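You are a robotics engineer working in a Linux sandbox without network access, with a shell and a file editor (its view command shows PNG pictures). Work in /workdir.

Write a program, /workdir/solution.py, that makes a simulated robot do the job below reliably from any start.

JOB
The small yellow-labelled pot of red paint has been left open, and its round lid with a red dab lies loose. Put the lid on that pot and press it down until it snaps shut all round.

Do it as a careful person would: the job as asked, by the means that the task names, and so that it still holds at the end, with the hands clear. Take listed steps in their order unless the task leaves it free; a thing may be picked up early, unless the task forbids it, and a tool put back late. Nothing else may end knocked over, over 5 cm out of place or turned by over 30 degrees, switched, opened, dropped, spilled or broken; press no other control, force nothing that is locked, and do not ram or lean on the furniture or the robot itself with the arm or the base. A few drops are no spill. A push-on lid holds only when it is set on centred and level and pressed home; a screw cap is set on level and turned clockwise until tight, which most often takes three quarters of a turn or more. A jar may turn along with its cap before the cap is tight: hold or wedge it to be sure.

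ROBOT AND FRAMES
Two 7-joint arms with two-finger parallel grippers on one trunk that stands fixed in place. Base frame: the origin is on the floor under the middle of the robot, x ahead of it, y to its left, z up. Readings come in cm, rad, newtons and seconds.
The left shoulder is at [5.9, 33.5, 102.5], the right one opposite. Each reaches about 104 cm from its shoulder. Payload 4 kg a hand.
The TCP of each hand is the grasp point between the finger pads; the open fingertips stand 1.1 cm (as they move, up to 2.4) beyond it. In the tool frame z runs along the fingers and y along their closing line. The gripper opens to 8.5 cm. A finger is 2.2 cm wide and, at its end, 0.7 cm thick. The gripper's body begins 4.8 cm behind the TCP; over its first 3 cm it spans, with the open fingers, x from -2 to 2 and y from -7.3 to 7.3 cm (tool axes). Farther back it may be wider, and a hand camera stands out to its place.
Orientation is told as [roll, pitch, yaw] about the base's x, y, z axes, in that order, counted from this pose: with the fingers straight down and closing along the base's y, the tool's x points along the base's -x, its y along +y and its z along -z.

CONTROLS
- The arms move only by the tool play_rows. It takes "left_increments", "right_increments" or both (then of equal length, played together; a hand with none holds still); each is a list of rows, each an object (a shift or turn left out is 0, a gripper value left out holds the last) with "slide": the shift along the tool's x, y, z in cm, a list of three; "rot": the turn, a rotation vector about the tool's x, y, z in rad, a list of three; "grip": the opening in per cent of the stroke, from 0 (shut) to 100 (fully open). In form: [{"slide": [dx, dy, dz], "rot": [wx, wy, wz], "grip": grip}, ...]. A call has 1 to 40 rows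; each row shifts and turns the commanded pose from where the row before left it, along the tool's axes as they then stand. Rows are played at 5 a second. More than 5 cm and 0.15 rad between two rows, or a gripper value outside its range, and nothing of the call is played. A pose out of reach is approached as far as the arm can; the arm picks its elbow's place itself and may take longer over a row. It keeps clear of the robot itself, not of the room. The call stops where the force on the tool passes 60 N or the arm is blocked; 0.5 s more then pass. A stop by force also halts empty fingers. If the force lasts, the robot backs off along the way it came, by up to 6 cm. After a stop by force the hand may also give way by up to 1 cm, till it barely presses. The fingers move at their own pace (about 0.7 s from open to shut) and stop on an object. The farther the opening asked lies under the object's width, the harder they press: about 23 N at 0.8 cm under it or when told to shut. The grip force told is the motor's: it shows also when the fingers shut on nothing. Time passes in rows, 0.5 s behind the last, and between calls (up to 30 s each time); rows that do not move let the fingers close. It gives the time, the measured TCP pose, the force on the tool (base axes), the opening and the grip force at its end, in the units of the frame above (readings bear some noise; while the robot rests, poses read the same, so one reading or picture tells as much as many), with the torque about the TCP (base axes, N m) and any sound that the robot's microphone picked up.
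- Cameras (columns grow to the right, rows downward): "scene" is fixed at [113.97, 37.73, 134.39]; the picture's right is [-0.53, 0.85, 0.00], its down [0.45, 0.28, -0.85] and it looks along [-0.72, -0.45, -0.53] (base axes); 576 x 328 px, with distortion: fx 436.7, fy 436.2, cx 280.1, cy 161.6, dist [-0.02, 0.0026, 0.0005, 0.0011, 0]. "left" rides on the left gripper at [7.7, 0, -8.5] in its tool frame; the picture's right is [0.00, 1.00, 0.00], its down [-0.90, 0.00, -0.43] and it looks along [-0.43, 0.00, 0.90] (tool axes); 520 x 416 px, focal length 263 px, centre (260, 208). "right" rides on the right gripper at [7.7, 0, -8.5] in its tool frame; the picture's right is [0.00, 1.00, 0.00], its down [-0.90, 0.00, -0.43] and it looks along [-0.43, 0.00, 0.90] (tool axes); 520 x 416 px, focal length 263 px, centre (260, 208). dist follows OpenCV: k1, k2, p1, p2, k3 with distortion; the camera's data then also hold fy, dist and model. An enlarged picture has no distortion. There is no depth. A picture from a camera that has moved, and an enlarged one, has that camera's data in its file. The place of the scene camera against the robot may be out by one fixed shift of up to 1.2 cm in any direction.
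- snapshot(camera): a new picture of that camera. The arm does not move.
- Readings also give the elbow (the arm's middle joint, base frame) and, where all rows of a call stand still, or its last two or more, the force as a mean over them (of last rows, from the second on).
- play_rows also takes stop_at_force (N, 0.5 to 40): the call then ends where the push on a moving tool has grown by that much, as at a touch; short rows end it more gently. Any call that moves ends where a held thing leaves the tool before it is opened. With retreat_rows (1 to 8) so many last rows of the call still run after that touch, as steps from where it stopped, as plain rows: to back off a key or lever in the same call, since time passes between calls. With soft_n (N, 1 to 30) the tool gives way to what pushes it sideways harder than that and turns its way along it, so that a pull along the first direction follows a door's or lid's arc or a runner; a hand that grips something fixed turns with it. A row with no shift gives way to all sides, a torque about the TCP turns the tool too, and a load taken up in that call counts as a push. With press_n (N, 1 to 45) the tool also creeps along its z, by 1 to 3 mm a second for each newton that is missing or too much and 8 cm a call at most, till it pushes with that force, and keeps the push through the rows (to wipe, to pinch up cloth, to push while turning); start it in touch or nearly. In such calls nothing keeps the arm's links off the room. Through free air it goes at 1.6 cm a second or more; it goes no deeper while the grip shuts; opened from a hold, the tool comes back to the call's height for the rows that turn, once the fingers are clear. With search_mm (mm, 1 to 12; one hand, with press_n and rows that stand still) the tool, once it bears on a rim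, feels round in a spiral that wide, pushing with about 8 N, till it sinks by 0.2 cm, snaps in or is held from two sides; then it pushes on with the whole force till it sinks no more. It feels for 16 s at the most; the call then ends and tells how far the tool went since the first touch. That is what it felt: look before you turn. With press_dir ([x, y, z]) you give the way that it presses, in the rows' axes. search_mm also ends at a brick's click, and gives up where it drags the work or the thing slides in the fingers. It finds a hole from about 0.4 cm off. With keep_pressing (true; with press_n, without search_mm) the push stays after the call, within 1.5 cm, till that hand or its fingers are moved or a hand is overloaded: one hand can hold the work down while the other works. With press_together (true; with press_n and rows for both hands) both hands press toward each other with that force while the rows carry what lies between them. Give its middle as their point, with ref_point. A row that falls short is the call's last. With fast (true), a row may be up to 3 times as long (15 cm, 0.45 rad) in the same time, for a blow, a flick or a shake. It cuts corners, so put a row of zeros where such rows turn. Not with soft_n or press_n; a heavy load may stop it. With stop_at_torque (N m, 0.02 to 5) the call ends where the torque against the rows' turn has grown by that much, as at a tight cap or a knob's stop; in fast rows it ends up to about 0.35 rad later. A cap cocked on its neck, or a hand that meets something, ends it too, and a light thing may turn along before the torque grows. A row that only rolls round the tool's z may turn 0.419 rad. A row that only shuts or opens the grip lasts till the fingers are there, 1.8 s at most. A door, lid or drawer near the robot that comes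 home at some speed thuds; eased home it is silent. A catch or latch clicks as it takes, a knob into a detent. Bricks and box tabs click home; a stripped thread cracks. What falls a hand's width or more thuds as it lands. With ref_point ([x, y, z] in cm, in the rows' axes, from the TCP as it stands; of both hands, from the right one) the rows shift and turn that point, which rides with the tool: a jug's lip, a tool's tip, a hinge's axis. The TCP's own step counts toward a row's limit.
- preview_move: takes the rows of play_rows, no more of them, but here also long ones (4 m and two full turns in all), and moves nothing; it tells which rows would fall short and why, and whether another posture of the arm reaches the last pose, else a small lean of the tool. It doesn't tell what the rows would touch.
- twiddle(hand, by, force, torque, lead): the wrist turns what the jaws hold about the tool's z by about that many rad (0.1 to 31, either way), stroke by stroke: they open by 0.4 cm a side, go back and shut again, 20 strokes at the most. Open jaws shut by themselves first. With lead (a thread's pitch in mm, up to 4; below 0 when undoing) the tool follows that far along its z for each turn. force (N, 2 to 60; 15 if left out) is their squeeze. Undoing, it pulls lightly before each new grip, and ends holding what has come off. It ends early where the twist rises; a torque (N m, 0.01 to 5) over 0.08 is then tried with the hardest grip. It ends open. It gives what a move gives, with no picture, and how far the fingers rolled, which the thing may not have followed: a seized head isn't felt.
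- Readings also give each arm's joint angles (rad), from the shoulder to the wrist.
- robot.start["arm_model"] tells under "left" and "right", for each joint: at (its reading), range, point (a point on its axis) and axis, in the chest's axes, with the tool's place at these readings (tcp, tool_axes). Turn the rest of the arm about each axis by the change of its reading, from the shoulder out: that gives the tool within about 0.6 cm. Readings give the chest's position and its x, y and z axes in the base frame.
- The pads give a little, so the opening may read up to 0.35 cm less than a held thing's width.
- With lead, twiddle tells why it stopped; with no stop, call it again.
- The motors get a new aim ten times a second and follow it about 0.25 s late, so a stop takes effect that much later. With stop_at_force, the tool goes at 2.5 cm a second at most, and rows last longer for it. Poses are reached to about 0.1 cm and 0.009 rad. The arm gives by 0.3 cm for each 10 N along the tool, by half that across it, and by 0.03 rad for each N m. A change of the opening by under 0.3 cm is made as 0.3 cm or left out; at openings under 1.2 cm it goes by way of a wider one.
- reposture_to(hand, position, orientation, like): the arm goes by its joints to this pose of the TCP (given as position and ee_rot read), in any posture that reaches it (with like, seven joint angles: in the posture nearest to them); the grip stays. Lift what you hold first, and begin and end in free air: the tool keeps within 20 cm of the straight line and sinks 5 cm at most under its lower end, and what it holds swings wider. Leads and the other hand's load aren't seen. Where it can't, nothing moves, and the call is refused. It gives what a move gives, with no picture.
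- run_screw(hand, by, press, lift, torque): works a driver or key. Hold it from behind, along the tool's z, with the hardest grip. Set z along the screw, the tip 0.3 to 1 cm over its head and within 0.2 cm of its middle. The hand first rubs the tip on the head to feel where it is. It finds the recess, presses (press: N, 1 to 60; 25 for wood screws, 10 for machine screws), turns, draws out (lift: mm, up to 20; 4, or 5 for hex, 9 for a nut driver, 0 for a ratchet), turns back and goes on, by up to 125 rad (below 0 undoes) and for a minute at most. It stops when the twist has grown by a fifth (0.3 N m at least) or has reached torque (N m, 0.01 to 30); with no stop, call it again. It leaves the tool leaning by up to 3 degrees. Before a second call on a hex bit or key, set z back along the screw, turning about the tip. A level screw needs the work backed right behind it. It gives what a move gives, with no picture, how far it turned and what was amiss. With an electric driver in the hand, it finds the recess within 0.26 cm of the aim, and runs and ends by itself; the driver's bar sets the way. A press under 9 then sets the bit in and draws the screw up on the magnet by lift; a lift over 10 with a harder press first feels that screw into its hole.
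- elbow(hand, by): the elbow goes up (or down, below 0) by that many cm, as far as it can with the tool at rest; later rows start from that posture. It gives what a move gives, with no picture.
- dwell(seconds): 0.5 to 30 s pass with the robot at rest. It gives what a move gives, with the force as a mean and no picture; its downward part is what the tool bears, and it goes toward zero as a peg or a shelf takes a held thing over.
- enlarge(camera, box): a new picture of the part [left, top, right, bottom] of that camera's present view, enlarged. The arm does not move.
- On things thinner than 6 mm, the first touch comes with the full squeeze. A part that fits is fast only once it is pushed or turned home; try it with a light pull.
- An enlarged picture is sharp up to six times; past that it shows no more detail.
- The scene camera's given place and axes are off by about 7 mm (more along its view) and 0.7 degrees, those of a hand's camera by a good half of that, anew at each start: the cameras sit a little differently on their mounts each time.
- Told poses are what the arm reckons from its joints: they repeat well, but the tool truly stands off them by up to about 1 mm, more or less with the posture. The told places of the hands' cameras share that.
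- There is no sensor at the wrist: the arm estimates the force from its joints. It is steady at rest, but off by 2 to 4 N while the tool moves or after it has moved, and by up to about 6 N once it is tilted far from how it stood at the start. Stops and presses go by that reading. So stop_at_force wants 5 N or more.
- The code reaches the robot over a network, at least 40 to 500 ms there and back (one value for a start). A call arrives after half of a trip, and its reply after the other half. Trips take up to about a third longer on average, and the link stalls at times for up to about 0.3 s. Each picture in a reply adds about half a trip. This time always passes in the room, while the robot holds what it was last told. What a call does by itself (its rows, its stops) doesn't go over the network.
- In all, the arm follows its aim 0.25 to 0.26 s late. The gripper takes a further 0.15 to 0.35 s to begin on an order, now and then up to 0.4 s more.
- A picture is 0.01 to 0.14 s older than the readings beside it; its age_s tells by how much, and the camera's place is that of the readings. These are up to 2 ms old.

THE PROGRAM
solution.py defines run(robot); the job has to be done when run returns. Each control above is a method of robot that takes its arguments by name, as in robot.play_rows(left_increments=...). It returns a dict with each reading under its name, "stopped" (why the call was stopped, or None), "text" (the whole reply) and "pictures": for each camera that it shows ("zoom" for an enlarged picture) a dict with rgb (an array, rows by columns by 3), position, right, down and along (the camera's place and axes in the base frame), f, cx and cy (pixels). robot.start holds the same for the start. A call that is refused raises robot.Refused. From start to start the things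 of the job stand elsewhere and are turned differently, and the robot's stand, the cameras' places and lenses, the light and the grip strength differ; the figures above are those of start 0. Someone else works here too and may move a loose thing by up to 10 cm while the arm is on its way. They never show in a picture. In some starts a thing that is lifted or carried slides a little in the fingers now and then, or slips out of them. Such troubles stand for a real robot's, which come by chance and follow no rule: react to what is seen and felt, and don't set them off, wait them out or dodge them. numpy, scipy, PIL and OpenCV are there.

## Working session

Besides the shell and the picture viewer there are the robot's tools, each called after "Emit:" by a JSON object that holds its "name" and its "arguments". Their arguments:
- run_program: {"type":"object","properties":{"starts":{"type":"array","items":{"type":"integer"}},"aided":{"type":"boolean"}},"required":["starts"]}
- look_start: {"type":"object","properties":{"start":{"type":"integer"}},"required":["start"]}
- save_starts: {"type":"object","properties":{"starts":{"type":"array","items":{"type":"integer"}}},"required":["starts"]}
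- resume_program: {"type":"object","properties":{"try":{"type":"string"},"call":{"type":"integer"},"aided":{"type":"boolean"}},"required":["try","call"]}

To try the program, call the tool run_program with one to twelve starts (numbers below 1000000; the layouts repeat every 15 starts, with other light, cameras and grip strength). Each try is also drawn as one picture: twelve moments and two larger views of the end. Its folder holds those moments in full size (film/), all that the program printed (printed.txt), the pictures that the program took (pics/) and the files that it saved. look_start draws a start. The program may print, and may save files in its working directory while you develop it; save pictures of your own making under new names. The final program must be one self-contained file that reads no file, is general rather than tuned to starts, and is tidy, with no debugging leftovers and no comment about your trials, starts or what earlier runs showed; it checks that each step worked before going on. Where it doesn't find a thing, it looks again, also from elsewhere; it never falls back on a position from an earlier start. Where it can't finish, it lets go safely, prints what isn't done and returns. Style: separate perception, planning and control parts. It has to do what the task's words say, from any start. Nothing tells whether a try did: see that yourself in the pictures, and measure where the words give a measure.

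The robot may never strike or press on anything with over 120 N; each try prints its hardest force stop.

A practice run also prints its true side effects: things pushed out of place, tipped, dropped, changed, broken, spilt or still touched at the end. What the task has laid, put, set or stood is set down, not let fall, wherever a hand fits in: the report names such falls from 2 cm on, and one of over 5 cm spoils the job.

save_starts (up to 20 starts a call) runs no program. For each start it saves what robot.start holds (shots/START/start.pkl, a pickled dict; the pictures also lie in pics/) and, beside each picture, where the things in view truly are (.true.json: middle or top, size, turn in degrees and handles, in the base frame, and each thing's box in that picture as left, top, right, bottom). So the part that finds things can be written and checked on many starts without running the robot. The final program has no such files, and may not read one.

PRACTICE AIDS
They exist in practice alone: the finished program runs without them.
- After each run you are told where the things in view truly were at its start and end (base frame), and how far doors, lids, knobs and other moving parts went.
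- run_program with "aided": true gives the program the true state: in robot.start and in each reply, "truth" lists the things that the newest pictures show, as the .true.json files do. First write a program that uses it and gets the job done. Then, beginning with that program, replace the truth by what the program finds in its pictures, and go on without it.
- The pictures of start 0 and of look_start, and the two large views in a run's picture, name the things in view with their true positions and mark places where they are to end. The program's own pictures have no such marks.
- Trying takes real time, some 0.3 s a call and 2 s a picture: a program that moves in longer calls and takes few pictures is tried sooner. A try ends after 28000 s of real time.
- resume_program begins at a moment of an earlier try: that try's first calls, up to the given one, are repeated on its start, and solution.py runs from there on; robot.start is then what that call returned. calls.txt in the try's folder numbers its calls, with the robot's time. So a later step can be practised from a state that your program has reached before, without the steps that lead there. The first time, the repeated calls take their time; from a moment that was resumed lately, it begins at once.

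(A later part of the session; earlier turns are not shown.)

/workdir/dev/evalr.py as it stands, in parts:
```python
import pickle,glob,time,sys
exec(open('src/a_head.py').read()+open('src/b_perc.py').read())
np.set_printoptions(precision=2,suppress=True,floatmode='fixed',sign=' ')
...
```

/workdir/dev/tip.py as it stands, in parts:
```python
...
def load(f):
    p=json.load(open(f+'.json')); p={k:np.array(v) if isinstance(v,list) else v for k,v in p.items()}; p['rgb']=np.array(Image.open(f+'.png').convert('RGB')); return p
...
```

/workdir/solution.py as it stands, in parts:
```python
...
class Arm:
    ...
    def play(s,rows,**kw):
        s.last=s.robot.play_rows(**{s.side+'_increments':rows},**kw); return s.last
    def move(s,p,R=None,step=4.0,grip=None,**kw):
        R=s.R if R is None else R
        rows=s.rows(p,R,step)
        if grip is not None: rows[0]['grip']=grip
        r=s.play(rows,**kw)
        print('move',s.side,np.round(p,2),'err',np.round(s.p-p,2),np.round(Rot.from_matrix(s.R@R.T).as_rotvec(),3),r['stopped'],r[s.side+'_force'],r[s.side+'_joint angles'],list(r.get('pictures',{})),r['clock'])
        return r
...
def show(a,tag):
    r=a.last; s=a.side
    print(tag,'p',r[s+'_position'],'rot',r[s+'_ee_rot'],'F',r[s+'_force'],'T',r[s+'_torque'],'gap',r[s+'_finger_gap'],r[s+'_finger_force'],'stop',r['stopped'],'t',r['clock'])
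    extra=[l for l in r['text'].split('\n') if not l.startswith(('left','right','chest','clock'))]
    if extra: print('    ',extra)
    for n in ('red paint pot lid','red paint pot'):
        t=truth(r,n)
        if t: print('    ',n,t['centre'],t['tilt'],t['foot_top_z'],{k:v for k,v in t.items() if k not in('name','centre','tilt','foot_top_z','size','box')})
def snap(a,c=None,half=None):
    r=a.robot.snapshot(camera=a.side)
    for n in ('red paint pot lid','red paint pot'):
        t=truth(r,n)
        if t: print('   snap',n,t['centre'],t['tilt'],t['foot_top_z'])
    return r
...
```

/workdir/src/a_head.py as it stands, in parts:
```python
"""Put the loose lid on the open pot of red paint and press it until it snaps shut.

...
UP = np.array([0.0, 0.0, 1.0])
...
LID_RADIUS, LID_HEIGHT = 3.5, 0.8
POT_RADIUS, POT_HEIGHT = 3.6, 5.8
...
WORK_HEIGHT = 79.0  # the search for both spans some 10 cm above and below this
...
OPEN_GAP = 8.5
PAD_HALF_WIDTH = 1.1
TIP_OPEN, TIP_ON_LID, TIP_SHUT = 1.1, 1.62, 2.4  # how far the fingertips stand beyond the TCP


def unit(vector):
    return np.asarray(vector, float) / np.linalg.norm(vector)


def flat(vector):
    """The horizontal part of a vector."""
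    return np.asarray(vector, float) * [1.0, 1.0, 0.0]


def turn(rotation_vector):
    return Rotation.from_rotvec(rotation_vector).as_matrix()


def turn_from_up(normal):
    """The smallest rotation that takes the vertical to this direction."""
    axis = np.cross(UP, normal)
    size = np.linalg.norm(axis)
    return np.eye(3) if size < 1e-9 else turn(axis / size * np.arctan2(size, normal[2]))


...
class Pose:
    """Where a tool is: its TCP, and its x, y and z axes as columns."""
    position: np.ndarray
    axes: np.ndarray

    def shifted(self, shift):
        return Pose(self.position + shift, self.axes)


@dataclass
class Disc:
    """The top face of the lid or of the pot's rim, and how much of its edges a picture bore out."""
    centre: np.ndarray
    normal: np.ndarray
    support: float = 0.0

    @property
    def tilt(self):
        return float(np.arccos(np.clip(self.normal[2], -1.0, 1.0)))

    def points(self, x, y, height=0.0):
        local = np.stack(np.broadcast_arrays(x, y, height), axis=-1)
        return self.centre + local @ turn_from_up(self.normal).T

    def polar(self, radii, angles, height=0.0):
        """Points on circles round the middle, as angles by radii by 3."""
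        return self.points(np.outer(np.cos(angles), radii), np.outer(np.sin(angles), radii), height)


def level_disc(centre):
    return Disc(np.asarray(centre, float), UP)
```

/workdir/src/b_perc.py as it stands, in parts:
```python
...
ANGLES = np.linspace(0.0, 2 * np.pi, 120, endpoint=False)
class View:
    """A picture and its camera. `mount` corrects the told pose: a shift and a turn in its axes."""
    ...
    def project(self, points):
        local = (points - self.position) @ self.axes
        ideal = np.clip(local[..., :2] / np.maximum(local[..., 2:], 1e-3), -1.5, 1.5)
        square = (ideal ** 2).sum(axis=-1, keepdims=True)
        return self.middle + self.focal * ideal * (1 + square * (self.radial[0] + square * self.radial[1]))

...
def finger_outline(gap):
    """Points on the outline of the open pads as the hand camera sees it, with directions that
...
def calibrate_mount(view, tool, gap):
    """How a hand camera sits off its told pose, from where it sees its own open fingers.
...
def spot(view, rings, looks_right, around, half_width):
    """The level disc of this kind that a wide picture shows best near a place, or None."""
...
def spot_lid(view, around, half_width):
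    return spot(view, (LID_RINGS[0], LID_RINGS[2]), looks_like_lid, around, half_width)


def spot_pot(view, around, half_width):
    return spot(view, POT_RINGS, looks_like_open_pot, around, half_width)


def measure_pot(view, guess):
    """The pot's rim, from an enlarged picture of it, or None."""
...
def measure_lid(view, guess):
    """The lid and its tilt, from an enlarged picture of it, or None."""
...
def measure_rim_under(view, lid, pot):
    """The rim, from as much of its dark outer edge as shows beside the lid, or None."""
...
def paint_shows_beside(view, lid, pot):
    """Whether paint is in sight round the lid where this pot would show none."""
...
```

```bash
cd /workdir && python3 - <<'E'
p='src/a_head.py'; s=open(p).read()
s=s.replace('''    def shifted(self, shift):
        return Pose(self.position + shift, self.axes)
''','''    def shifted(self, shift):
        return Pose(self.position + shift, self.axes)

    def to_tool(self, disc):
        return Disc((disc.centre - self.position) @ self.axes, disc.normal @ self.axes)

    def to_base(self, disc):
        return Disc(self.position + self.axes @ disc.centre, self.axes @ disc.normal)
''')
s=s.replace('''    def points(self, x, y, height=0.0):''','''    @property
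    def foot(self):
        """The middle of the underside, if this is the lid."""
        return self.centre - LID_HEIGHT * self.normal

    def points(self, x, y, height=0.0):''')
s=s.replace('''def unit(vector):
    return np.asarray(vector, float) / np.linalg.norm(vector)
''','''class Setback(Exception):
    """A step did not work; it is worth looking again and starting over."""


class Impasse(Exception):
    """The job cannot be finished."""


def length(vector):
    return float(np.linalg.norm(vector))


def unit(vector):
    return np.asarray(vector, float) / length(vector)
''')
s=s.replace('''    size = np.linalg.norm(axis)
''','''    size = length(axis)
''')
s=s.replace('''TIP_OPEN, TIP_ON_LID''','''CAMERA = np.array([7.7, 0.0, -8.5])  # in the tool's frame
TIP_OPEN, TIP_ON_LID''')
open(p,'w').write(s)
E
cat > src/c_plan.py <<'E'

# ---------------------------------------------------------------------------------------------
# Planning
# ---------------------------------------------------------------------------------------------

LEANS = np.arange(0.36, 1.11, 0.02)  # of the fingers from the vertical; leaning adds reach
SWINGS = (0.0, 0.25, -0.25, 0.5, -0.5, 0.8, -0.8, 1.1, -1.1, 1.5, -1.5)  # off the arm's own heading
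SURVEY_PLACES = ((78.0, 0.0), (78.0, 25.0), (78.0, -25.0), (62.0, 0.0), (95.0, 0.0))  # cover the reach
CARRY_GAP = 1.8  # between the carried lid and the rim
PINCH_HEIGHT = 0.08  # of the fingertips' lower edge over the lid's foot

# The hand as boxes in the tool's frame: x from and to, half the width along y, z from and to.
HAND_BOXES = ((-1.1, 1.1, 5.2, -2.0, TIP_ON_LID), (-2.0, 2.0, 6.5, -4.8, -2.0), (-2.0, 2.0, 7.3, -7.8, -4.8),
              (-4.5, 4.5, 7.3, -20.0, -7.8), (4.5, 10.0, 4.5, -11.0, -7.0))
HAND_POINTS = np.concatenate([np.mgrid[x0:x1:5j, -y:y:11j, z0:z1:7j].reshape(3, -1).T
                              for x0, x1, y, z0, z1 in HAND_BOXES])


def ahead(heading):
    return np.array([np.cos(heading), np.sin(heading), 0.0])


def hand_axes(heading, lean):
    """Fingers that point down, lean toward a heading and close level, with the camera uppermost."""
    return turn(heading * UP) @ turn([0.0, -lean, 0.0]) @ np.diag([1.0, -1.0, -1.0])


def edge_at(point, axes, tip):
    """The pose that has the lower edge of the fingertips at a point."""
    return Pose(point - axes @ [-PAD_HALF_WIDTH, 0.0, tip], axes)


class Arm:
    """What one arm can reach."""

    def __init__(self, start, side):
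        model = start["arm_model"][side]
        shoulder, elbow, wrist = np.array(model["point"])[[1, 3, 5]]
        self.shoulder = start["chest position"] + shoulder @ np.array(start["chest axes"])
        self.span = length(elbow - shoulder) + length(wrist - elbow)
        self.hand_length = length(model["tcp"] - wrist)
        self.roll_sense = np.sign(np.array(model["axis"][6]) @ np.array(model["tool_axes"])[:, 2])

    def heading(self, point):
        return float(np.arctan2(*(point - self.shoulder)[1::-1]))

    def reaches(self, pose, spare=2.0):
        return length(pose.position - self.hand_length * pose.axes[:, 2] - self.shoulder) < self.span - spare

    def pointing_at(self, point, tip, least_lean=0.0):
        """The most upright pose in reach with the fingertips at a point, else the most leaning one."""
        poses = [edge_at(point, hand_axes(self.heading(point), lean), tip) for lean in LEANS if lean >= least_lean]
        return next((pose for pose in poses if self.reaches(pose, 2.5)), poses[-1])

    def press_direction(self, point):
        """The way the arm gives under a load; an aim moved this way pushes straight down."""
        line = unit(point - self.shoulder)
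        return unit(line[2] * line - UP)

    def parking_place(self):
        return self.shoulder + [36.0, 4.5 * np.sign(self.shoulder[1]), 3.5]


def survey_pose(arm, place):
    """High and short of a place, for a wide picture of it."""
    point = np.array([*place[:2], WORK_HEIGHT + 21.0])
    return arm.pointing_at(point - 19.0 * ahead(arm.heading(point)), TIP_OPEN, least_lean=0.55)


def viewing_pose(arm, lid, pot):
    """Over the lid, clear of the pot, for a close picture."""
    height = max(lid.centre[2] + 5.0, pot.centre[2] + 2.5)
    return arm.pointing_at(flat(lid.centre) + height * UP - 2.0 * ahead(arm.heading(lid.centre)), TIP_OPEN)


def carry_height(pot):
    """A height of the TCP at which the fingers and a held lid pass over the pot."""
    return pot.centre[2] + CARRY_GAP + 1.9


def at_height(pose, height):
    return pose.shifted((height - pose.position[2]) * UP)


def clears(pose, pot):
    """Whether the open hand can come straight down to this pose beside the pot."""
    points = pose.position + HAND_POINTS @ pose.axes.T - pot.centre
    return not ((points[:, 2] < -0.3) & (np.hypot(points[:, 0], points[:, 1]) < POT_RADIUS + 1.0)).any()


def plan_grasp(arm, lid, pot):
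    """The pose in which this arm best pinches the lid to set it on the pot, and how awkward that is."""
    best, least = None, np.inf
    for swing in SWINGS:
        heading = arm.heading(lid.centre) + swing
        for lean in LEANS[LEANS + 0.4 * abs(swing) < least]:
            # The corner of each pad that overlaps the lid's side comes to lie on its widest line.
            edge = lid.points(*(-0.3 / np.tan(2 * lean) * ahead(heading)[:2]), PINCH_HEIGHT - LID_HEIGHT)
            grasp = edge_at(edge, turn_from_up(lid.normal) @ hand_axes(heading, lean), TIP_ON_LID)
            hover = edge_at(pot.centre + CARRY_GAP * UP, hand_axes(arm.heading(pot.centre), lean), TIP_ON_LID)
            poses = grasp, at_height(grasp, carry_height(pot)), hover
            if all(arm.reaches(pose, 2.5) for pose in poses) and clears(grasp, pot):
                best, least = grasp, lean + 0.4 * abs(swing)
                break
    return best, least


def over_pot(arm, held, pot):
    """The pose that carries the held lid (in the tool's frame) level and centred over the pot."""
    axes = hand_axes(arm.heading(pot.centre), np.arctan2(held.normal[0], -held.normal[2]))
    axes = turn_from_up(axes @ held.normal).T @ axes
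    return Pose(pot.centre + CARRY_GAP * UP - axes @ held.foot, axes)


def short_of_pot(arm, held, pot):
    """The carrying pose nearest to the pot from which the camera sees its rim past the lid."""
    pose, forward = over_pot(arm, held, pot), ahead(arm.heading(pot.centre))
    eye = pose.position + pose.axes @ CAMERA
    sight = pose.to_base(held).centre + LID_RADIUS * forward - eye
    hidden = eye + sight * (pot.centre[2] - eye[2]) / sight[2]
    return pose.shifted(-((hidden - pot.centre) @ forward + POT_RADIUS + 0.7) * forward)


def set_down_pose(arm, held, pot):
    """As deep in the pot's mouth as the lid goes before it or the fingers would touch."""
    pose = over_pot(arm, held, pot)
    edge = pose.position + pose.axes @ [-PAD_HALF_WIDTH, 0.0, TIP_ON_LID]
    return pose.shifted(-min(CARRY_GAP + 0.25, edge[2] - pot.centre[2] - 0.05) * UP)


def off_centre(lid, pot):
    """The shift that would centre the lid on the pot."""
    return flat(pot.centre - lid.centre + 0.5 * LID_HEIGHT * lid.normal)


def rests_on(lid, pot):
    return length(off_centre(lid, pot)) < 2 * POT_RADIUS and abs(lid.centre[2] - pot.centre[2] - 0.5) < 1.5


def drag_point(lid, pot):
    """Where a finger can drag the lid to the middle: its centre, or the side that rides on the rim."""
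    shift = off_centre(lid, pot)
    if length(shift) < 0.3 and lid.tilt < 0.05:
        return lid.centre
    return lid.points(*(-unit(shift)[:2] * min(3.0, 3.45 - length(shift))))

E
cat > src/d_ctrl.py <<'E'

# ---------------------------------------------------------------------------------------------
# Control
# ---------------------------------------------------------------------------------------------

ATTEMPTS = 8
TOUCH_FORCE = 6.0
PRESS_FORCES = (20.0, 22.0, 24.0, 26.0)
CENTRED, LEVEL = 0.13, 0.05  # how near the lid has to lie to the middle and to level for a press
DRAG_RANGE = 1.3  # farther off the middle than this, the lid is picked up again


class Link:
    """Passes calls on to the robot and listens in each reply for the lid's snap."""

    def __init__(self, robot):
        self.robot = robot
        self.start = robot.start
        self.heard_snap = False

    def call(self, control, **arguments):
        try:
            reply = getattr(self.robot, control)(**arguments)
        except self.robot.Refused as refusal:
            raise Setback(f"{control} was refused: {refusal}") from refusal
        self.heard_snap |= any(line.startswith("heard") and "snap" in line for line in reply["text"].splitlines())
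        return reply

    def picture(self, camera):
        return self.call("snapshot", camera=camera)["pictures"][camera]


class Hand:
    """Moves one hand and looks through its camera."""

    def __init__(self, link, side):
        self.link, self.side = link, side
        self.arm = Arm(link.start, side)
        self.readings = link.start
        self.mount = np.zeros(6)

    def read(self, name):
        return self.readings[f"{self.side}_{name}"]

    @property
    def pose(self):
        axes = Rotation.from_euler("xyz", self.read("ee_rot")).as_matrix() @ np.diag([-1.0, 1.0, -1.0])
        return Pose(np.array(self.read("position"), float), axes)

    @property
    def holds_lid(self):
        return -0.5 < self.read("finger_gap") - 2 * LID_RADIUS < 0.12 and self.read("finger_force") > 5.0

    def play(self, rows, **options):
        self.readings = self.link.call("play_rows", **{f"{self.side}_increments": rows}, **options)
        return self.readings["stopped"]

    def rows_to(self, goal, step):
        """A straight way to a pose, and two rows for the arm to settle."""
        pose = self.pose
        shift, rotation = goal.position - pose.position, Rotation.from_matrix(pose.axes.T @ goal.axes).as_rotvec()
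        count = int(np.clip(np.ceil(max(length(shift) / step, length(rotation) / 0.12)), 1, 38))
        return [{"slide": (shift / count @ pose.axes @ turn(rotation * k / count)).tolist(),
                 "rot": (rotation / count).tolist()} for k in range(count)] + [{}, {}]

    def move(self, goal, step=3.0):
        stopped = self.play(self.rows_to(goal, step))
        if stopped or length(self.pose.position - goal.position) > 1.5:
            raise Setback(stopped or f"the {self.side} hand fell short of its goal")

    def feel_toward(self, goal, step=0.3):
        """Moves slowly until the goal or a touch, and tells whether it touched."""
        stopped = self.play(self.rows_to(goal, step), stop_at_force=TOUCH_FORCE)
        if stopped and "force" not in stopped:
            raise Setback(stopped)
        return bool(stopped)

    def rise(self, height):
        if self.pose.position[2] < height - 0.5:
            self.move(at_height(self.pose, height), step=2.0)

    def travel(self, goal, height):
        """Goes to a pose by way of a safe height."""
        self.rise(height)
        self.move(goal)

    def grip(self, gap):
        self.play([{"grip": 100.0 * gap / OPEN_GAP}, {}, {}])

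    def press(self, direction, force):
        self.play([{}] * 6, press_n=force, press_dir=(direction @ self.pose.axes).tolist())

    def ease_off(self, direction, force):
        """Ends a press: the aim goes back by as much as the arm gave, and then clear."""
        self.play(self.rows_to(self.pose.shifted(-(2.5 + 0.1 * force) * direction), 1.0))

    def turn_camera_ahead(self):
        """Rolls a hand whose camera is on the robot's side half round, the way its wrist allows."""
        if self.pose.axes[:, 0] @ (self.pose.position - self.arm.shoulder) < 0.0:
            quarter = -np.sign(self.read("joint angles")[6]) * self.arm.roll_sense * np.pi / 2
            for _ in range(2):
                self.move(Pose(self.pose.position, self.pose.axes @ turn([0.0, 0.0, quarter])))

    def view(self):
        return View(self.link.picture(self.side), self.mount)

    def enlarged(self, view, pixels, mount):
        """An enlarged picture of the part of the present view that has these pixels in it."""
        size = view.size * min(1.0, (np.ptp(pixels, axis=0) / view.size).max())
        corner = np.clip((pixels.min(axis=0) + pixels.max(axis=0) - size) / 2, 0, view.size - size)
        box = [int(edge) for edge in (*corner, *(corner + size))]
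        return View(self.link.call("enlarge", camera=self.side, box=box)["pictures"]["zoom"], mount)

    def close_up(self, view, disc):
        return self.enlarged(view, view.project(disc.polar([4.7], ANGLES)[:, 0]), self.mount)

    def calibrate(self):
        """Once, with the fingers open, works out how the camera sits on its mount."""
        if not self.mount.any():
            view, pose, gap = self.view(), self.pose, self.read("finger_gap")
            pixels = view.project(pose.position + finger_outline(gap)[0] @ pose.axes.T)
            mount = calibrate_mount(self.enlarged(view, np.r_[pixels - 25, pixels + 25], self.mount), pose, gap)
            if mount is not None:
                self.mount = mount


class Job:
    """The steps of the job, each of them checked, and what was last seen of the lid and the pot."""

    def __init__(self, robot):
        self.link = Link(robot)
        self.hand, self.idle = Hand(self.link, "right"), Hand(self.link, "left")
        self.pot = None
        self.held = None  # the lid in the tool's frame, while it is in the hand
        self.taken_at = None

    @property
    def safe_height(self):
        return carry_height(self.pot) if self.pot else WORK_HEIGHT + 15.0

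    def go(self, goal):
        self.hand.travel(goal, self.safe_height)

    def park(self, hand):
        hand.travel(Pose(hand.arm.parking_place(), hand.pose.axes), self.safe_height + 5.0)

    def begin_with(self, hand):
        """Makes room for one hand and brings it over the table."""
        if hand is not self.hand:
            self.hand, self.idle = hand, self.hand
        self.park(self.idle)
        self.hand.turn_camera_ahead()
        self.go(survey_pose(self.hand.arm, SURVEY_PLACES[0]))

    def find(self, spot, name):
        """Looks from here, then where the fixed camera suggests, then all over the table."""
        found = spot(self.hand.view(), flat(self.hand.pose.position) + [12.0, 0.0, WORK_HEIGHT], 40.0)
        if found:
            return found
        hint = spot(View(self.link.picture("scene")), np.array([*SURVEY_PLACES[0], WORK_HEIGHT]), 40.0)
        for place in ((hint.centre[:2],) if hint else ()) + SURVEY_PLACES:
            self.go(survey_pose(self.hand.arm, place))
            found = spot(self.hand.view(), np.array([*place, WORK_HEIGHT]), 40.0)
            if found:
                return found
        raise Impasse(f"the {name} was not found")

    def examine(self, lid):
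        """Measures the lid from above; returns it and the enlarged picture."""
        self.go(viewing_pose(self.hand.arm, lid, self.pot))
        self.hand.calibrate()
        view = self.hand.view()
        if not rests_on(lid, self.pot):
            self.pot = spot_pot(view, flat(lid.centre) + self.pot.centre[2] * UP, 18.0) or self.pot
        lid = spot_lid(view, lid.centre, 15.0) or lid
        close_up = self.hand.close_up(view, lid)
        lid = measure_lid(close_up, lid)
        if lid is None:
            raise Setback("the lid is not where it was last seen")
        return lid, close_up

    def choose_grasp(self, lid):
        """A grasp for the working hand; the other hand takes over where it does far better."""
        grasp, effort = plan_grasp(self.hand.arm, lid, self.pot)
        if plan_grasp(self.idle.arm, lid, self.pot)[1] < effort - 0.25:
            self.begin_with(self.idle)
            raise Setback("the other hand is better placed")
        if grasp is None:
            raise Impasse("neither hand can take the lid to the pot")
        return grasp

    def pick_up(self, lid):
        hand = self.hand
        grasp = self.choose_grasp(lid)
        self.go(at_height(grasp, max(self.safe_height, grasp.position[2] + 2.0)))
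        if hand.feel_toward(grasp.shifted(2.0 * UP), step=0.5):
            raise Setback("something is in the way of the lid")
        seen = measure_lid(hand.close_up(hand.view(), lid), lid)
        if seen is None or length(seen.centre - lid.centre) > 1.0:
            raise Setback("the lid has moved")
        grasp = grasp.shifted(seen.centre - lid.centre)
        if hand.feel_toward(grasp):
            hand.move(hand.pose.shifted(0.55 * UP))
        hand.grip(2 * LID_RADIUS - 1.0)
        if not hand.holds_lid:
            raise Setback("the fingers did not close on the lid")
        self.held, self.taken_at = hand.pose.to_tool(seen), hand.pose
        self.held.centre[1] = 0.0

    def carry(self, goal):
        if not self.hand.arm.reaches(goal, 1.0):
            raise Setback("the pot is out of reach with the lid held like this")
        self.go(goal)
        if not self.hand.holds_lid:
            raise Setback("the lid slipped out")

    def measure_rim(self):
        """Carries the lid up to the pot and measures its rim, wherever it now stands."""
        for _ in range(4):
            self.carry(short_of_pot(self.hand.arm, self.held, self.pot))
            expected = self.pot
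            seen = measure_pot(self.hand.close_up(self.hand.view(), expected), expected)
            self.pot = seen or self.find(spot_pot, "open pot")
            if seen and length(seen.centre - expected.centre) < 1.0:
                return
        raise Setback("the pot could not be measured")

    def hover(self):
        """Holds the lid level and centred over the pot, by where it is seen to sit in the fingers."""
        hand = self.hand
        for _ in range(5):
            self.carry(over_pot(hand.arm, self.held, self.pot))
            view, expected = hand.view(), hand.pose.to_base(self.held)
            lid = measure_lid(hand.close_up(view, expected), expected)
            if lid is None:
                raise Setback("the lid does not show in the fingers")
            self.held = hand.pose.to_tool(lid)
            if paint_shows_beside(view, lid, self.pot):
                self.measure_rim()
            elif length(off_centre(lid, self.pot)) < 0.3 and lid.tilt < LEVEL:
                return
        raise Setback("the lid could not be centred over the pot")

    def set_on(self):
        self.measure_rim()
        self.hover()
        goal = set_down_pose(self.hand.arm, self.held, self.pot)
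        if not self.hand.feel_toward(goal.shifted(0.5 * UP)):
            self.hand.feel_toward(goal, step=0.15)
        lid = self.hand.pose.to_base(self.held)
        if lid.foot[2] > self.pot.centre[2] + 0.8:
            raise Setback("the lid met something above the rim")
        self.hand.grip(OPEN_GAP)
        self.held = None
        return lid

    def inspect(self, lid):
        """Measures the lid on the pot, and the rim under it."""
        lid, close_up = self.examine(lid)
        if not rests_on(lid, self.pot):
            raise Setback("the lid is not on the pot")
        self.pot = measure_rim_under(close_up, lid, self.pot) or self.pot
        return lid

    def push(self, point, force, shift=None):
        """Presses down on a point of the lid with the shut fingers, and drags it by a shift."""
        hand, down = self.hand, self.hand.arm.press_direction(point)
        start = hand.arm.pointing_at(point - 1.5 * down, TIP_SHUT)
        hand.grip(0.0)
        hand.move(start, step=1.5)
        if not hand.feel_toward(start.shifted(3.2 * down), step=0.2):
            raise Setback("the lid was not felt")
        touch = hand.pose.position
        hand.press(down, force)
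        for _ in range(0 if shift is None else 4):
            remaining = flat(touch + shift - hand.pose.position)
            if length(remaining) < 0.05:
                break
            hand.play(hand.rows_to(hand.pose.shifted(remaining), 0.25))
        hand.ease_off(down, force)
        hand.grip(OPEN_GAP)

    def press_home(self, lid):
        """Centres the lid and presses it, until it has been heard to snap and is seen to sit true."""
        presses = 0
        for _ in range(12):
            lid = self.inspect(lid)
            shift = off_centre(lid, self.pot)
            if presses and self.link.heard_snap and length(shift) < 2 * CENTRED and lid.tilt < LEVEL:
                return
            if length(shift) > DRAG_RANGE or presses == len(PRESS_FORCES):
                break
            if not self.link.heard_snap and (length(shift) > CENTRED or lid.tilt > LEVEL):
                self.push(drag_point(lid, self.pot), TOUCH_FORCE, shift)
            else:
                self.push(lid.centre, PRESS_FORCES[presses])
                presses += 1
        raise Setback("the lid has not snapped shut")

    def let_go(self):
        """Frees the hand; a lid that is still in it is first set down where it was taken."""
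        if self.held and self.hand.holds_lid:
            self.go(at_height(self.taken_at, self.safe_height))
            self.hand.feel_toward(self.taken_at.shifted(-8.0 * UP), step=0.5)
        self.held = None
        self.hand.grip(OPEN_GAP)
        self.hand.rise(self.safe_height + 2.0)

    def attempt(self):
        self.let_go()
        self.pot = self.pot or self.find(spot_pot, "open pot")
        lid, _ = self.examine(self.find(spot_lid, "lid"))
        if not rests_on(lid, self.pot) or length(off_centre(lid, self.pot)) > DRAG_RANGE:
            self.pick_up(lid)
            lid = self.set_on()
        self.press_home(lid)

    def finish(self):
        self.begin_with(self.hand)
        for _ in range(ATTEMPTS):
            try:
                return self.attempt()
            except Setback as setback:
                print(f"Starting over: {setback}.")
        raise Impasse(f"{ATTEMPTS} attempts failed")

    def withdraw(self):
        self.let_go()
        self.go(survey_pose(self.hand.arm, SURVEY_PLACES[0]))


def run(robot):
    job = Job(robot)
    try:
        job.finish()
        print("Done: the lid was heard to snap, and sits centred and level on the pot.")
    except (Setback, Impasse) as trouble:
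        print(f"Not done: the lid is not shut on the pot, because {trouble}.")
    try:
        job.withdraw()
    except Setback as trouble:
        print(f"The hand could not withdraw: {trouble}.")
E
cat > dev/trace.py <<'E'


# ---- development trace ----
import pickle as _pk, sys as _sys, time as _time
_LOG=open('trace.txt','w'); _T={}; _REC=[]
np.set_printoptions(precision=2,suppress=True,floatmode='fixed',linewidth=200)
def _log(*a): print(*a,file=_LOG,flush=True)
_call=Link.call; _N=[0]
def _traced(self,control,**kw):
    r=_call(self,control,**kw); _N[0]+=1
    for t in r.get('truth',[]) or []:
        if t['name'].startswith('red paint pot'): _T['lid' if t['name'].endswith('lid') else 'pot']=t
    f=_sys._getframe(1); names=[]
    while f and f.f_code.co_name!='run': names.append(f.f_code.co_name); f=f.f_back
    names=[n for n in names if n not in('play','picture','attempt','finish','travel','_w')]
    o='%d %s'%(_N[0],'<'.join(names[:4]))
    if control=='play_rows':
        s='left' if 'left_increments' in kw else 'right'
        o+=' %s p%s rot%s F%s gap %.2f/%.0f'%(s[0],r[s+'_position'],r[s+'_ee_rot'],r[s+'_force'],r[s+'_finger_gap'],r[s+'_finger_force'])
        if r['stopped']: o+=' STOP '+r['stopped'][25:62]
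    o+=' '.join(' '+l.upper() for l in r['text'].split('\n') if l.startswith('heard'))
    if _T: o+=' | '+' '.join('%s %s/%s'%(k,v['centre'],v['tilt']) for k,v in _T.items())
    _log(o); return r
Link.call=_traced
def _wrap(name):
    fn=globals()[name]
    def _w(*a,**k):
        t0=_time.process_time(); r=fn(*a,**k); o='      %s %.1fs '%(name,_time.process_time()-t0)
        if isinstance(r,Disc):
            o+='%s tilt %.1f s%.2f'%(r.centre,np.degrees(r.tilt),r.support)
            k='lid' if 'lid' in name else 'pot'
            if k in _T: o+=' err %s'%((r.centre-0.4*r.normal if k=='lid' else r.centre-2.9*UP)-_T[k]['centre'])
        else: o+=str(r)
        _log(o); return r
    globals()[name]=_w
for _n in('spot_lid','spot_pot','measure_lid','measure_pot','measure_rim_under','paint_shows_beside','calibrate_mount'): _wrap(_n)
E
cat > dev/build.sh <<'E'
#!/bin/bash
# build.sh [extra dev files...]
cd /workdir && cat src/a_head.py src/b_perc.py src/c_plan.py src/d_ctrl.py "$@" > solution.py && python3 -m py_compile solution.py && wc -l solution.py
E
chmod +x dev/build.sh; dev/build.sh dev/trace.py; python3 - <<'E'
import pickle
exec(''.join(open('/workdir/src/'+f).read() for f in('a_head.py','b_perc.py','c_plan.py','d_ctrl.py')))
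s=pickle.load(open('/workdir/shots/0/start.pkl','rb'))
R,L=Arm(s,'right'),Arm(s,'left'); print(vars(R),vars(L))
for lid,pot in(((72,7),(76.5,-7.2)),((82,12),(85.6,-7.8)),((89,19),(85.6,-15)),((77,2),(77,-6.5)),((84,-7),(76,-7)),((68,-7),(76,-7)),((77,7),(95,-12))):
    l=level_disc([*lid,76.8]); p=level_disc([*pot,82.9])
    print(lid,pot,[(round(plan_grasp(a,l,p)[1],2)) for a in(R,L)])
print(survey_pose(R,SURVEY_PLACES[0]))
E
```

```text
916 solution.py
{'shoulder': array([  5.813298, -33.521164, 102.46    ]), 'span': 73.51772874740652, 'hand_length': 30.950105007899406, 'roll_sense': np.float64(-1.0)} {'shoulder': array([  5.946706,  33.518812, 102.46    ]), 'span': 73.52244659822014, 'hand_length': 30.950014539576554, 'roll_sense': np.float64(1.0)}
(72, 7) (76.5, -7.2) [np.float64(0.36), np.float64(0.4)]
(82, 12) (85.6, -7.8) [np.float64(0.64), np.float64(0.68)]
(89, 19) (85.6, -15) [np.float64(1.1), np.float64(0.8)]
(77, 2) (77, -6.5) [inf, np.float64(0.6)]
(84, -7) (76, -7) [inf, inf]
(68, -7) (76, -7) [np.float64(0.36), np.float64(0.4)]
(77, 7) (95, -12) [np.float64(0.74), inf]
Pose(position=array([ 61.0827037 ,  -7.85584392, 101.51628544]), axes=array([[ 0.76844395,  0.42117239,  0.48177558],
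       [ 0.35684046, -0.90698061,  0.22372096],
       [ 0.5311862 ,  0.        , -0.84725511]]))
```

Emit:
{"name": "run_program", "arguments": {"starts": [0,1,6], "aided": true}}

```text
start 0: the program ran to its end; ended at 74 s after 43 calls; force stops 0; side effects: none; picture: runs/012_start0/film.png
truly, at the start (base frame, cm): red paint pot middle [76.5, -7.2, 80.0], turned -111.0 degrees; gift tag middle [73.8, -36.5, 80.8], turned -82.0 degrees; folded apron middle [74.0, -33.6, 79.0], turned -90.0 degrees; plywood board middle [73.3, -32.9, 76.5], turned -93.0 degrees; red paint pot lid middle [72.0, 7.0, 76.4], turned -90.0 degrees
truly, at the end (base frame, cm): red paint pot middle [76.5, -7.2, 80.0], turned -111.0 degrees; red paint pot lid middle [76.5, -7.2, 82.9], turned -101.0 degrees; folded apron middle [74.0, -33.6, 79.0], turned -90.0 degrees; plywood board middle [73.3, -32.9, 76.5], turned -93.0 degrees; gift tag middle [73.8, -36.5, 80.8], turned -82.0 degrees; flowered beaker middle [94.7, -23.3, 81.1], turned -65.0 degrees; white paint brush middle [97.6, -22.7, 85.9], turned -78.0 degrees
Done: the lid was heard to snap, and sits centred and level on the pot.

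start 1: the program ran to its end; ended at 63 s after 43 calls; force stops 0; side effects: none; picture: runs/012_start1/film.png
truly, at the start (base frame, cm): red paint pot middle [84.9, -17.4, 80.0], turned -103.0 degrees; gift tag middle [78.8, -41.5, 80.8], turned -82.0 degrees; folded apron middle [79.0, -38.6, 79.0], turned -90.0 degrees; plywood board middle [78.3, -37.9, 76.5], turned -93.0 degrees
truly, at the end (base frame, cm): red paint pot middle [84.9, -17.4, 80.0], turned -103.0 degrees; red paint pot lid middle [84.9, -17.4, 82.9], turned -105.0 degrees; folded apron middle [79.0, -38.6, 79.0], turned -90.0 degrees; plywood board middle [78.3, -37.9, 76.5], turned -93.0 degrees; gift tag middle [78.8, -41.5, 80.8], turned -82.0 degrees
Done: the lid was heard to snap, and sits centred and level on the pot.

start 6: the program ran to its end; ended at 67 s after 43 calls; force stops 0; side effects: none; picture: runs/012_start6/film.png
truly, at the start (base frame, cm): red paint pot middle [74.6, -10.7, 80.0], turned -76.0 degrees; red paint pot lid middle [82.0, 12.0, 76.4], turned -90.0 degrees
truly, at the end (base frame, cm): red paint pot middle [74.6, -10.7, 80.0], turned -77.0 degrees; red paint pot lid middle [74.6, -10.7, 82.9], turned -102.0 degrees; folded apron middle [84.1, -28.6, 79.0], turned -90.0 degrees; gift tag middle [83.8, -31.5, 80.8], turned -82.0 degrees; plywood board middle [83.3, -27.9, 76.5], turned -93.0 degrees
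Done: the lid was heard to snap, and sits centred and level on the pot.
```

```bash
cd /workdir && cut -c1-230 runs/012_start0/trace.txt
```

```text
1 move<park<begin_with l p[41.96, 37.96, 105.95] rot[0.0, 0.0, 0.0] F[0.6, 1.1, 0.1] gap 8.51/0 | pot [76.5, -7.2, 80.0]/0
2 move<turn_camera_ahead<begin_with r p[49.73, -21.97, 103.03] rot[0.0, 0.002, -1.567] F[-0.7, -1.7, -0.7] gap 8.51/0 | pot [76.5, -7.2, 80.0]/0
3 move<turn_camera_ahead<begin_with r p[49.75, -22.0, 103.06] rot[-0.004, 0.005, -3.14] F[-1.6, -0.7, -1.9] gap 8.51/0 | pot [76.5, -7.2, 80.0]/0
4 move<go<begin_with r p[61.04, -7.81, 101.4] rot[-0.002, 0.557, -2.707] F[-0.8, -1.2, -1.5] gap 8.51/0 | pot [76.5, -7.2, 80.0]/0 lid [72.0, 7.0, 76.4]/0
5 grip<let_go r p[61.04, -7.81, 101.41] rot[-0.002, 0.557, -2.707] F[-0.8, -1.4, -1.4] gap 8.51/0 | pot [76.5, -7.2, 80.0]/0 lid [72.0, 7.0, 76.4]/0
6 view<find | pot [76.5, -7.2, 80.0]/0 lid [72.0, 7.0, 76.4]/0
      spot_pot 0.6s [76.83 -6.99 83.26] tilt 0.0 s0.95 err [0.33 0.21 0.36]
7 view<find | pot [76.5, -7.2, 80.0]/0 lid [72.0, 7.0, 76.4]/0
      spot_lid 0.5s [72.41  7.37 77.00] tilt 0.0 s0.90 err [0.41 0.37 0.20]
8 move<go<examine r p[71.3, 6.52, 87.15] rot[0.005, 0.358, -2.592] F[-1.0, -1.4, -1.5] gap 8.51/0 | pot [76.5, -7.2, 80.0]/0 lid [72.0, 7.0, 76.4]/0
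9 view<calibrate<examine | pot [76.5, -7.2, 80.0]/0 lid [72.0, 7.0, 76.4]/0
10 enlarged<calibrate<examine | pot [76.5, -7.2, 80.0]/0 lid [72.0, 7.0, 76.4]/0
      calibrate_mount 0.2s [ 0.07  0.24  0.25  0.00  0.00 -0.00]
11 view<examine | pot [76.5, -7.2, 80.0]/0 lid [72.0, 7.0, 76.4]/0
      spot_pot 0.2s None
      spot_lid 0.1s [72.07  7.06 76.81] tilt 0.0 s0.81 err [0.07 0.06 0.01]
12 enlarged<close_up<examine | pot [76.5, -7.2, 80.0]/0 lid [72.0, 7.0, 76.4]/0
      measure_lid 0.2s [72.08  7.07 76.95] tilt 0.3 s0.99 err [0.08 0.07 0.15]
13 move<go<pick_up r p[72.16, 7.12, 86.94] rot[-0.004, 0.367, -2.595] F[-1.5, 0.0, -1.1] gap 8.51/0 | pot [76.5, -7.2, 80.0]/0 lid [72.0, 7.0, 76.4]/0
14 feel_toward<pick_up r p[72.2, 7.17, 80.16] rot[-0.004, 0.367, -2.595] F[-1.6, -1.8, 1.4] gap 8.51/0 | pot [76.5, -7.2, 80.0]/0 lid [72.0, 7.0, 76.4]/0
15 view<pick_up | pot [76.5, -7.2, 80.0]/0 lid [72.0, 7.0, 76.4]/0
16 enlarged<close_up<pick_up | pot [76.5, -7.2, 80.0]/0 lid [72.0, 7.0, 76.4]/0
      measure_lid 0.2s [72.09  7.06 76.94] tilt 0.3 s0.97 err [0.10 0.06 0.14]
17 feel_toward<pick_up r p[72.16, 7.09, 78.15] rot[0.003, 0.366, -2.586] F[-0.8, -0.7, 1.3] gap 8.51/0 | pot [76.5, -7.2, 80.0]/0 lid [72.0, 7.0, 76.4]/0
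18 grip<pick_up r p[72.16, 7.09, 78.19] rot[0.002, 0.366, -2.586] F[-0.8, -0.8, 1.6] gap 6.96/19 | pot [76.5, -7.2, 80.0]/0 lid [72.0, 7.0, 76.4]/1
19 move<rise<go<carry r p[72.22, 7.09, 86.98] rot[0.004, 0.362, -2.586] F[-0.4, -0.4, -0.8] gap 6.96/20 | pot [76.5, -7.2, 80.0]/0 lid [72.1, 7.0, 85.2]/1
20 move<go<carry<measure_rim r p[69.73, -9.6, 87.08] rot[0.004, 0.356, -2.78] F[0.4, 0.4, 0.1] gap 6.96/20 | pot [76.5, -7.2, 80.0]/0 lid [69.6, -9.7, 85.3]/1
21 view<measure_rim<set_on | pot [76.5, -7.2, 80.0]/0 lid [69.6, -9.7, 85.3]/1
22 enlarged<close_up<measure_rim<set_on | pot [76.5, -7.2, 80.0]/0 lid [69.6, -9.7, 85.3]/1
      measure_pot 0.2s [76.56 -7.14 83.03] tilt 0.0 s0.95 err [0.06 0.06 0.13]
23 move<go<carry<hover r p[76.63, -7.1, 86.85] rot[0.004, 0.37, -2.787] F[0.6, -1.7, 1.1] gap 6.96/20 | pot [76.5, -7.2, 80.0]/0 lid [76.5, -7.2, 85.1]/1
24 view<hover<set_on | pot [76.5, -7.2, 80.0]/0 lid [76.5, -7.2, 85.1]/1
25 enlarged<close_up<hover<set_on | pot [76.5, -7.2, 80.0]/0 lid [76.5, -7.2, 85.1]/1
      measure_lid 0.2s [76.55 -7.12 85.66] tilt 1.0 s0.91 err [0.05 0.08 0.16]
      paint_shows_beside 0.0s False
26 feel_toward<set_on r p[76.69, -7.14, 85.52] rot[-0.002, 0.351, -2.779] F[-0.8, -1.8, 0.7] gap 6.96/20 | pot [76.5, -7.2, 80.0]/0 lid [76.6, -7.2, 83.7]/1
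27 feel_toward<set_on r p[76.72, -7.12, 85.01] rot[-0.014, 0.359, -2.793] F[0.0, -0.5, 0.7] gap 6.96/20 | pot [76.5, -7.2, 80.0]/0 lid [76.6, -7.2, 83.2]/0
28 grip<set_on r p[76.72, -7.12, 85.0] rot[-0.014, 0.359, -2.793] F[0.0, -0.6, 0.7] gap 8.51/0 | pot [76.5, -7.2, 80.0]/0 lid [76.5, -7.2, 83.0]/0
29 move<rise<go<examine r p[76.68, -7.15, 86.72] rot[-0.014, 0.359, -2.793] F[-0.3, -1.2, 1.8] gap 8.51/0 | pot [76.5, -7.2, 80.0]/0 lid [76.5, -7.2, 83.0]/0
30 move<go<examine<inspect r p[75.35, -7.52, 90.24] rot[0.002, 0.36, -2.787] F[-0.5, -1.5, 0.4] gap 8.51/0 | pot [76.5, -7.2, 80.0]/0 lid [76.5, -7.2, 83.0]/0
31 view<examine<inspect<press_home | pot [76.5, -7.2, 80.0]/0 lid [76.5, -7.2, 83.0]/0
      spot_lid 0.1s [76.61 -7.12 83.55] tilt 0.0 s0.82 err [0.11 0.08 0.15]
32 enlarged<close_up<examine<inspect | pot [76.5, -7.2, 80.0]/0 lid [76.5, -7.2, 83.0]/0
      measure_lid 0.2s [76.62 -7.12 83.56] tilt 0.3 s0.96 err [0.12 0.08 0.16]
      measure_rim_under 0.0s [76.59 -7.11 83.03] tilt 0.0 s0.45 err [0.09 0.09 0.13]
33 grip<push<press_home r p[75.36, -7.52, 90.22] rot[0.002, 0.36, -2.787] F[-0.7, -1.7, 0.4] gap 0.00/18 | pot [76.5, -7.2, 80.0]/0 lid [76.5, -7.2, 83.0]/0
34 move<push<press_home r p[77.14, -6.99, 87.65] rot[0.002, 0.36, -2.787] F[-0.1, -0.6, 1.4] gap 0.00/18 | pot [76.5, -7.2, 80.0]/0 lid [76.5, -7.2, 83.0]/0
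35 feel_toward<push<press_home r p[76.78, -7.1, 86.14] rot[0.002, 0.36, -2.778] F[1.4, -1.3, 3.2] gap 0.00/13 STOP hand): the force on the tool changed  | pot [76.5, -7.2, 80.0]/0 lid [76.5, -7.2, 83.0]/0
36 press<push<press_home r p[76.73, -7.13, 85.98] rot[0.002, 0.382, -2.781] F[1.7, -1.4, 18.7] gap 0.00/13 HEARD: SNAP | pot [76.5, -7.2, 80.0]/0 lid [76.5, -7.2, 82.9]/0
37 ease_off<push<press_home r p[77.45, -6.83, 88.53] rot[-0.002, 0.356, -2.782] F[0.5, -1.4, -0.2] gap 0.00/19 | pot [76.5, -7.2, 80.0]/0 lid [76.5, -7.2, 82.9]/0
38 grip<push<press_home r p[77.46, -6.81, 88.54] rot[-0.002, 0.356, -2.782] F[0.4, -1.5, -0.2] gap 8.51/0 | pot [76.5, -7.2, 80.0]/0 lid [76.5, -7.2, 82.9]/0
39 move<go<examine<inspect r p[75.34, -7.61, 90.02] rot[0.0, 0.365, -2.782] F[-0.8, -1.6, -0.5] gap 8.51/0 | pot [76.5, -7.2, 80.0]/0 lid [76.5, -7.2, 82.9]/0
40 view<examine<inspect<press_home | pot [76.5, -7.2, 80.0]/0 lid [76.5, -7.2, 82.9]/0
      spot_lid 0.1s [76.59 -7.12 83.46] tilt 0.0 s0.82 err [0.09 0.08 0.16]
41 enlarged<close_up<examine<inspect | pot [76.5, -7.2, 80.0]/0 lid [76.5, -7.2, 82.9]/0
      measure_lid 0.2s [76.59 -7.12 83.47] tilt 0.3 s0.96 err [0.09 0.08 0.17]
      measure_rim_under 0.0s [76.58 -7.10 83.03] tilt 0.0 s0.45 err [0.08 0.10 0.13]
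42 grip<let_go<withdraw r p[75.34, -7.6, 89.99] rot[0.0, 0.363, -2.782] F[-0.8, -1.5, -0.6] gap 8.51/0 | pot [76.5, -7.2, 80.0]/0 lid [76.5, -7.2, 82.9]/0
43 move<go<withdraw r p[61.01, -7.78, 101.54] rot[0.006, 0.56, -2.705] F[0.4, -0.4, -1.1] gap 8.51/0 | pot [76.5, -7.2, 80.0]/0 lid [76.5, -7.2, 82.9]/0
```

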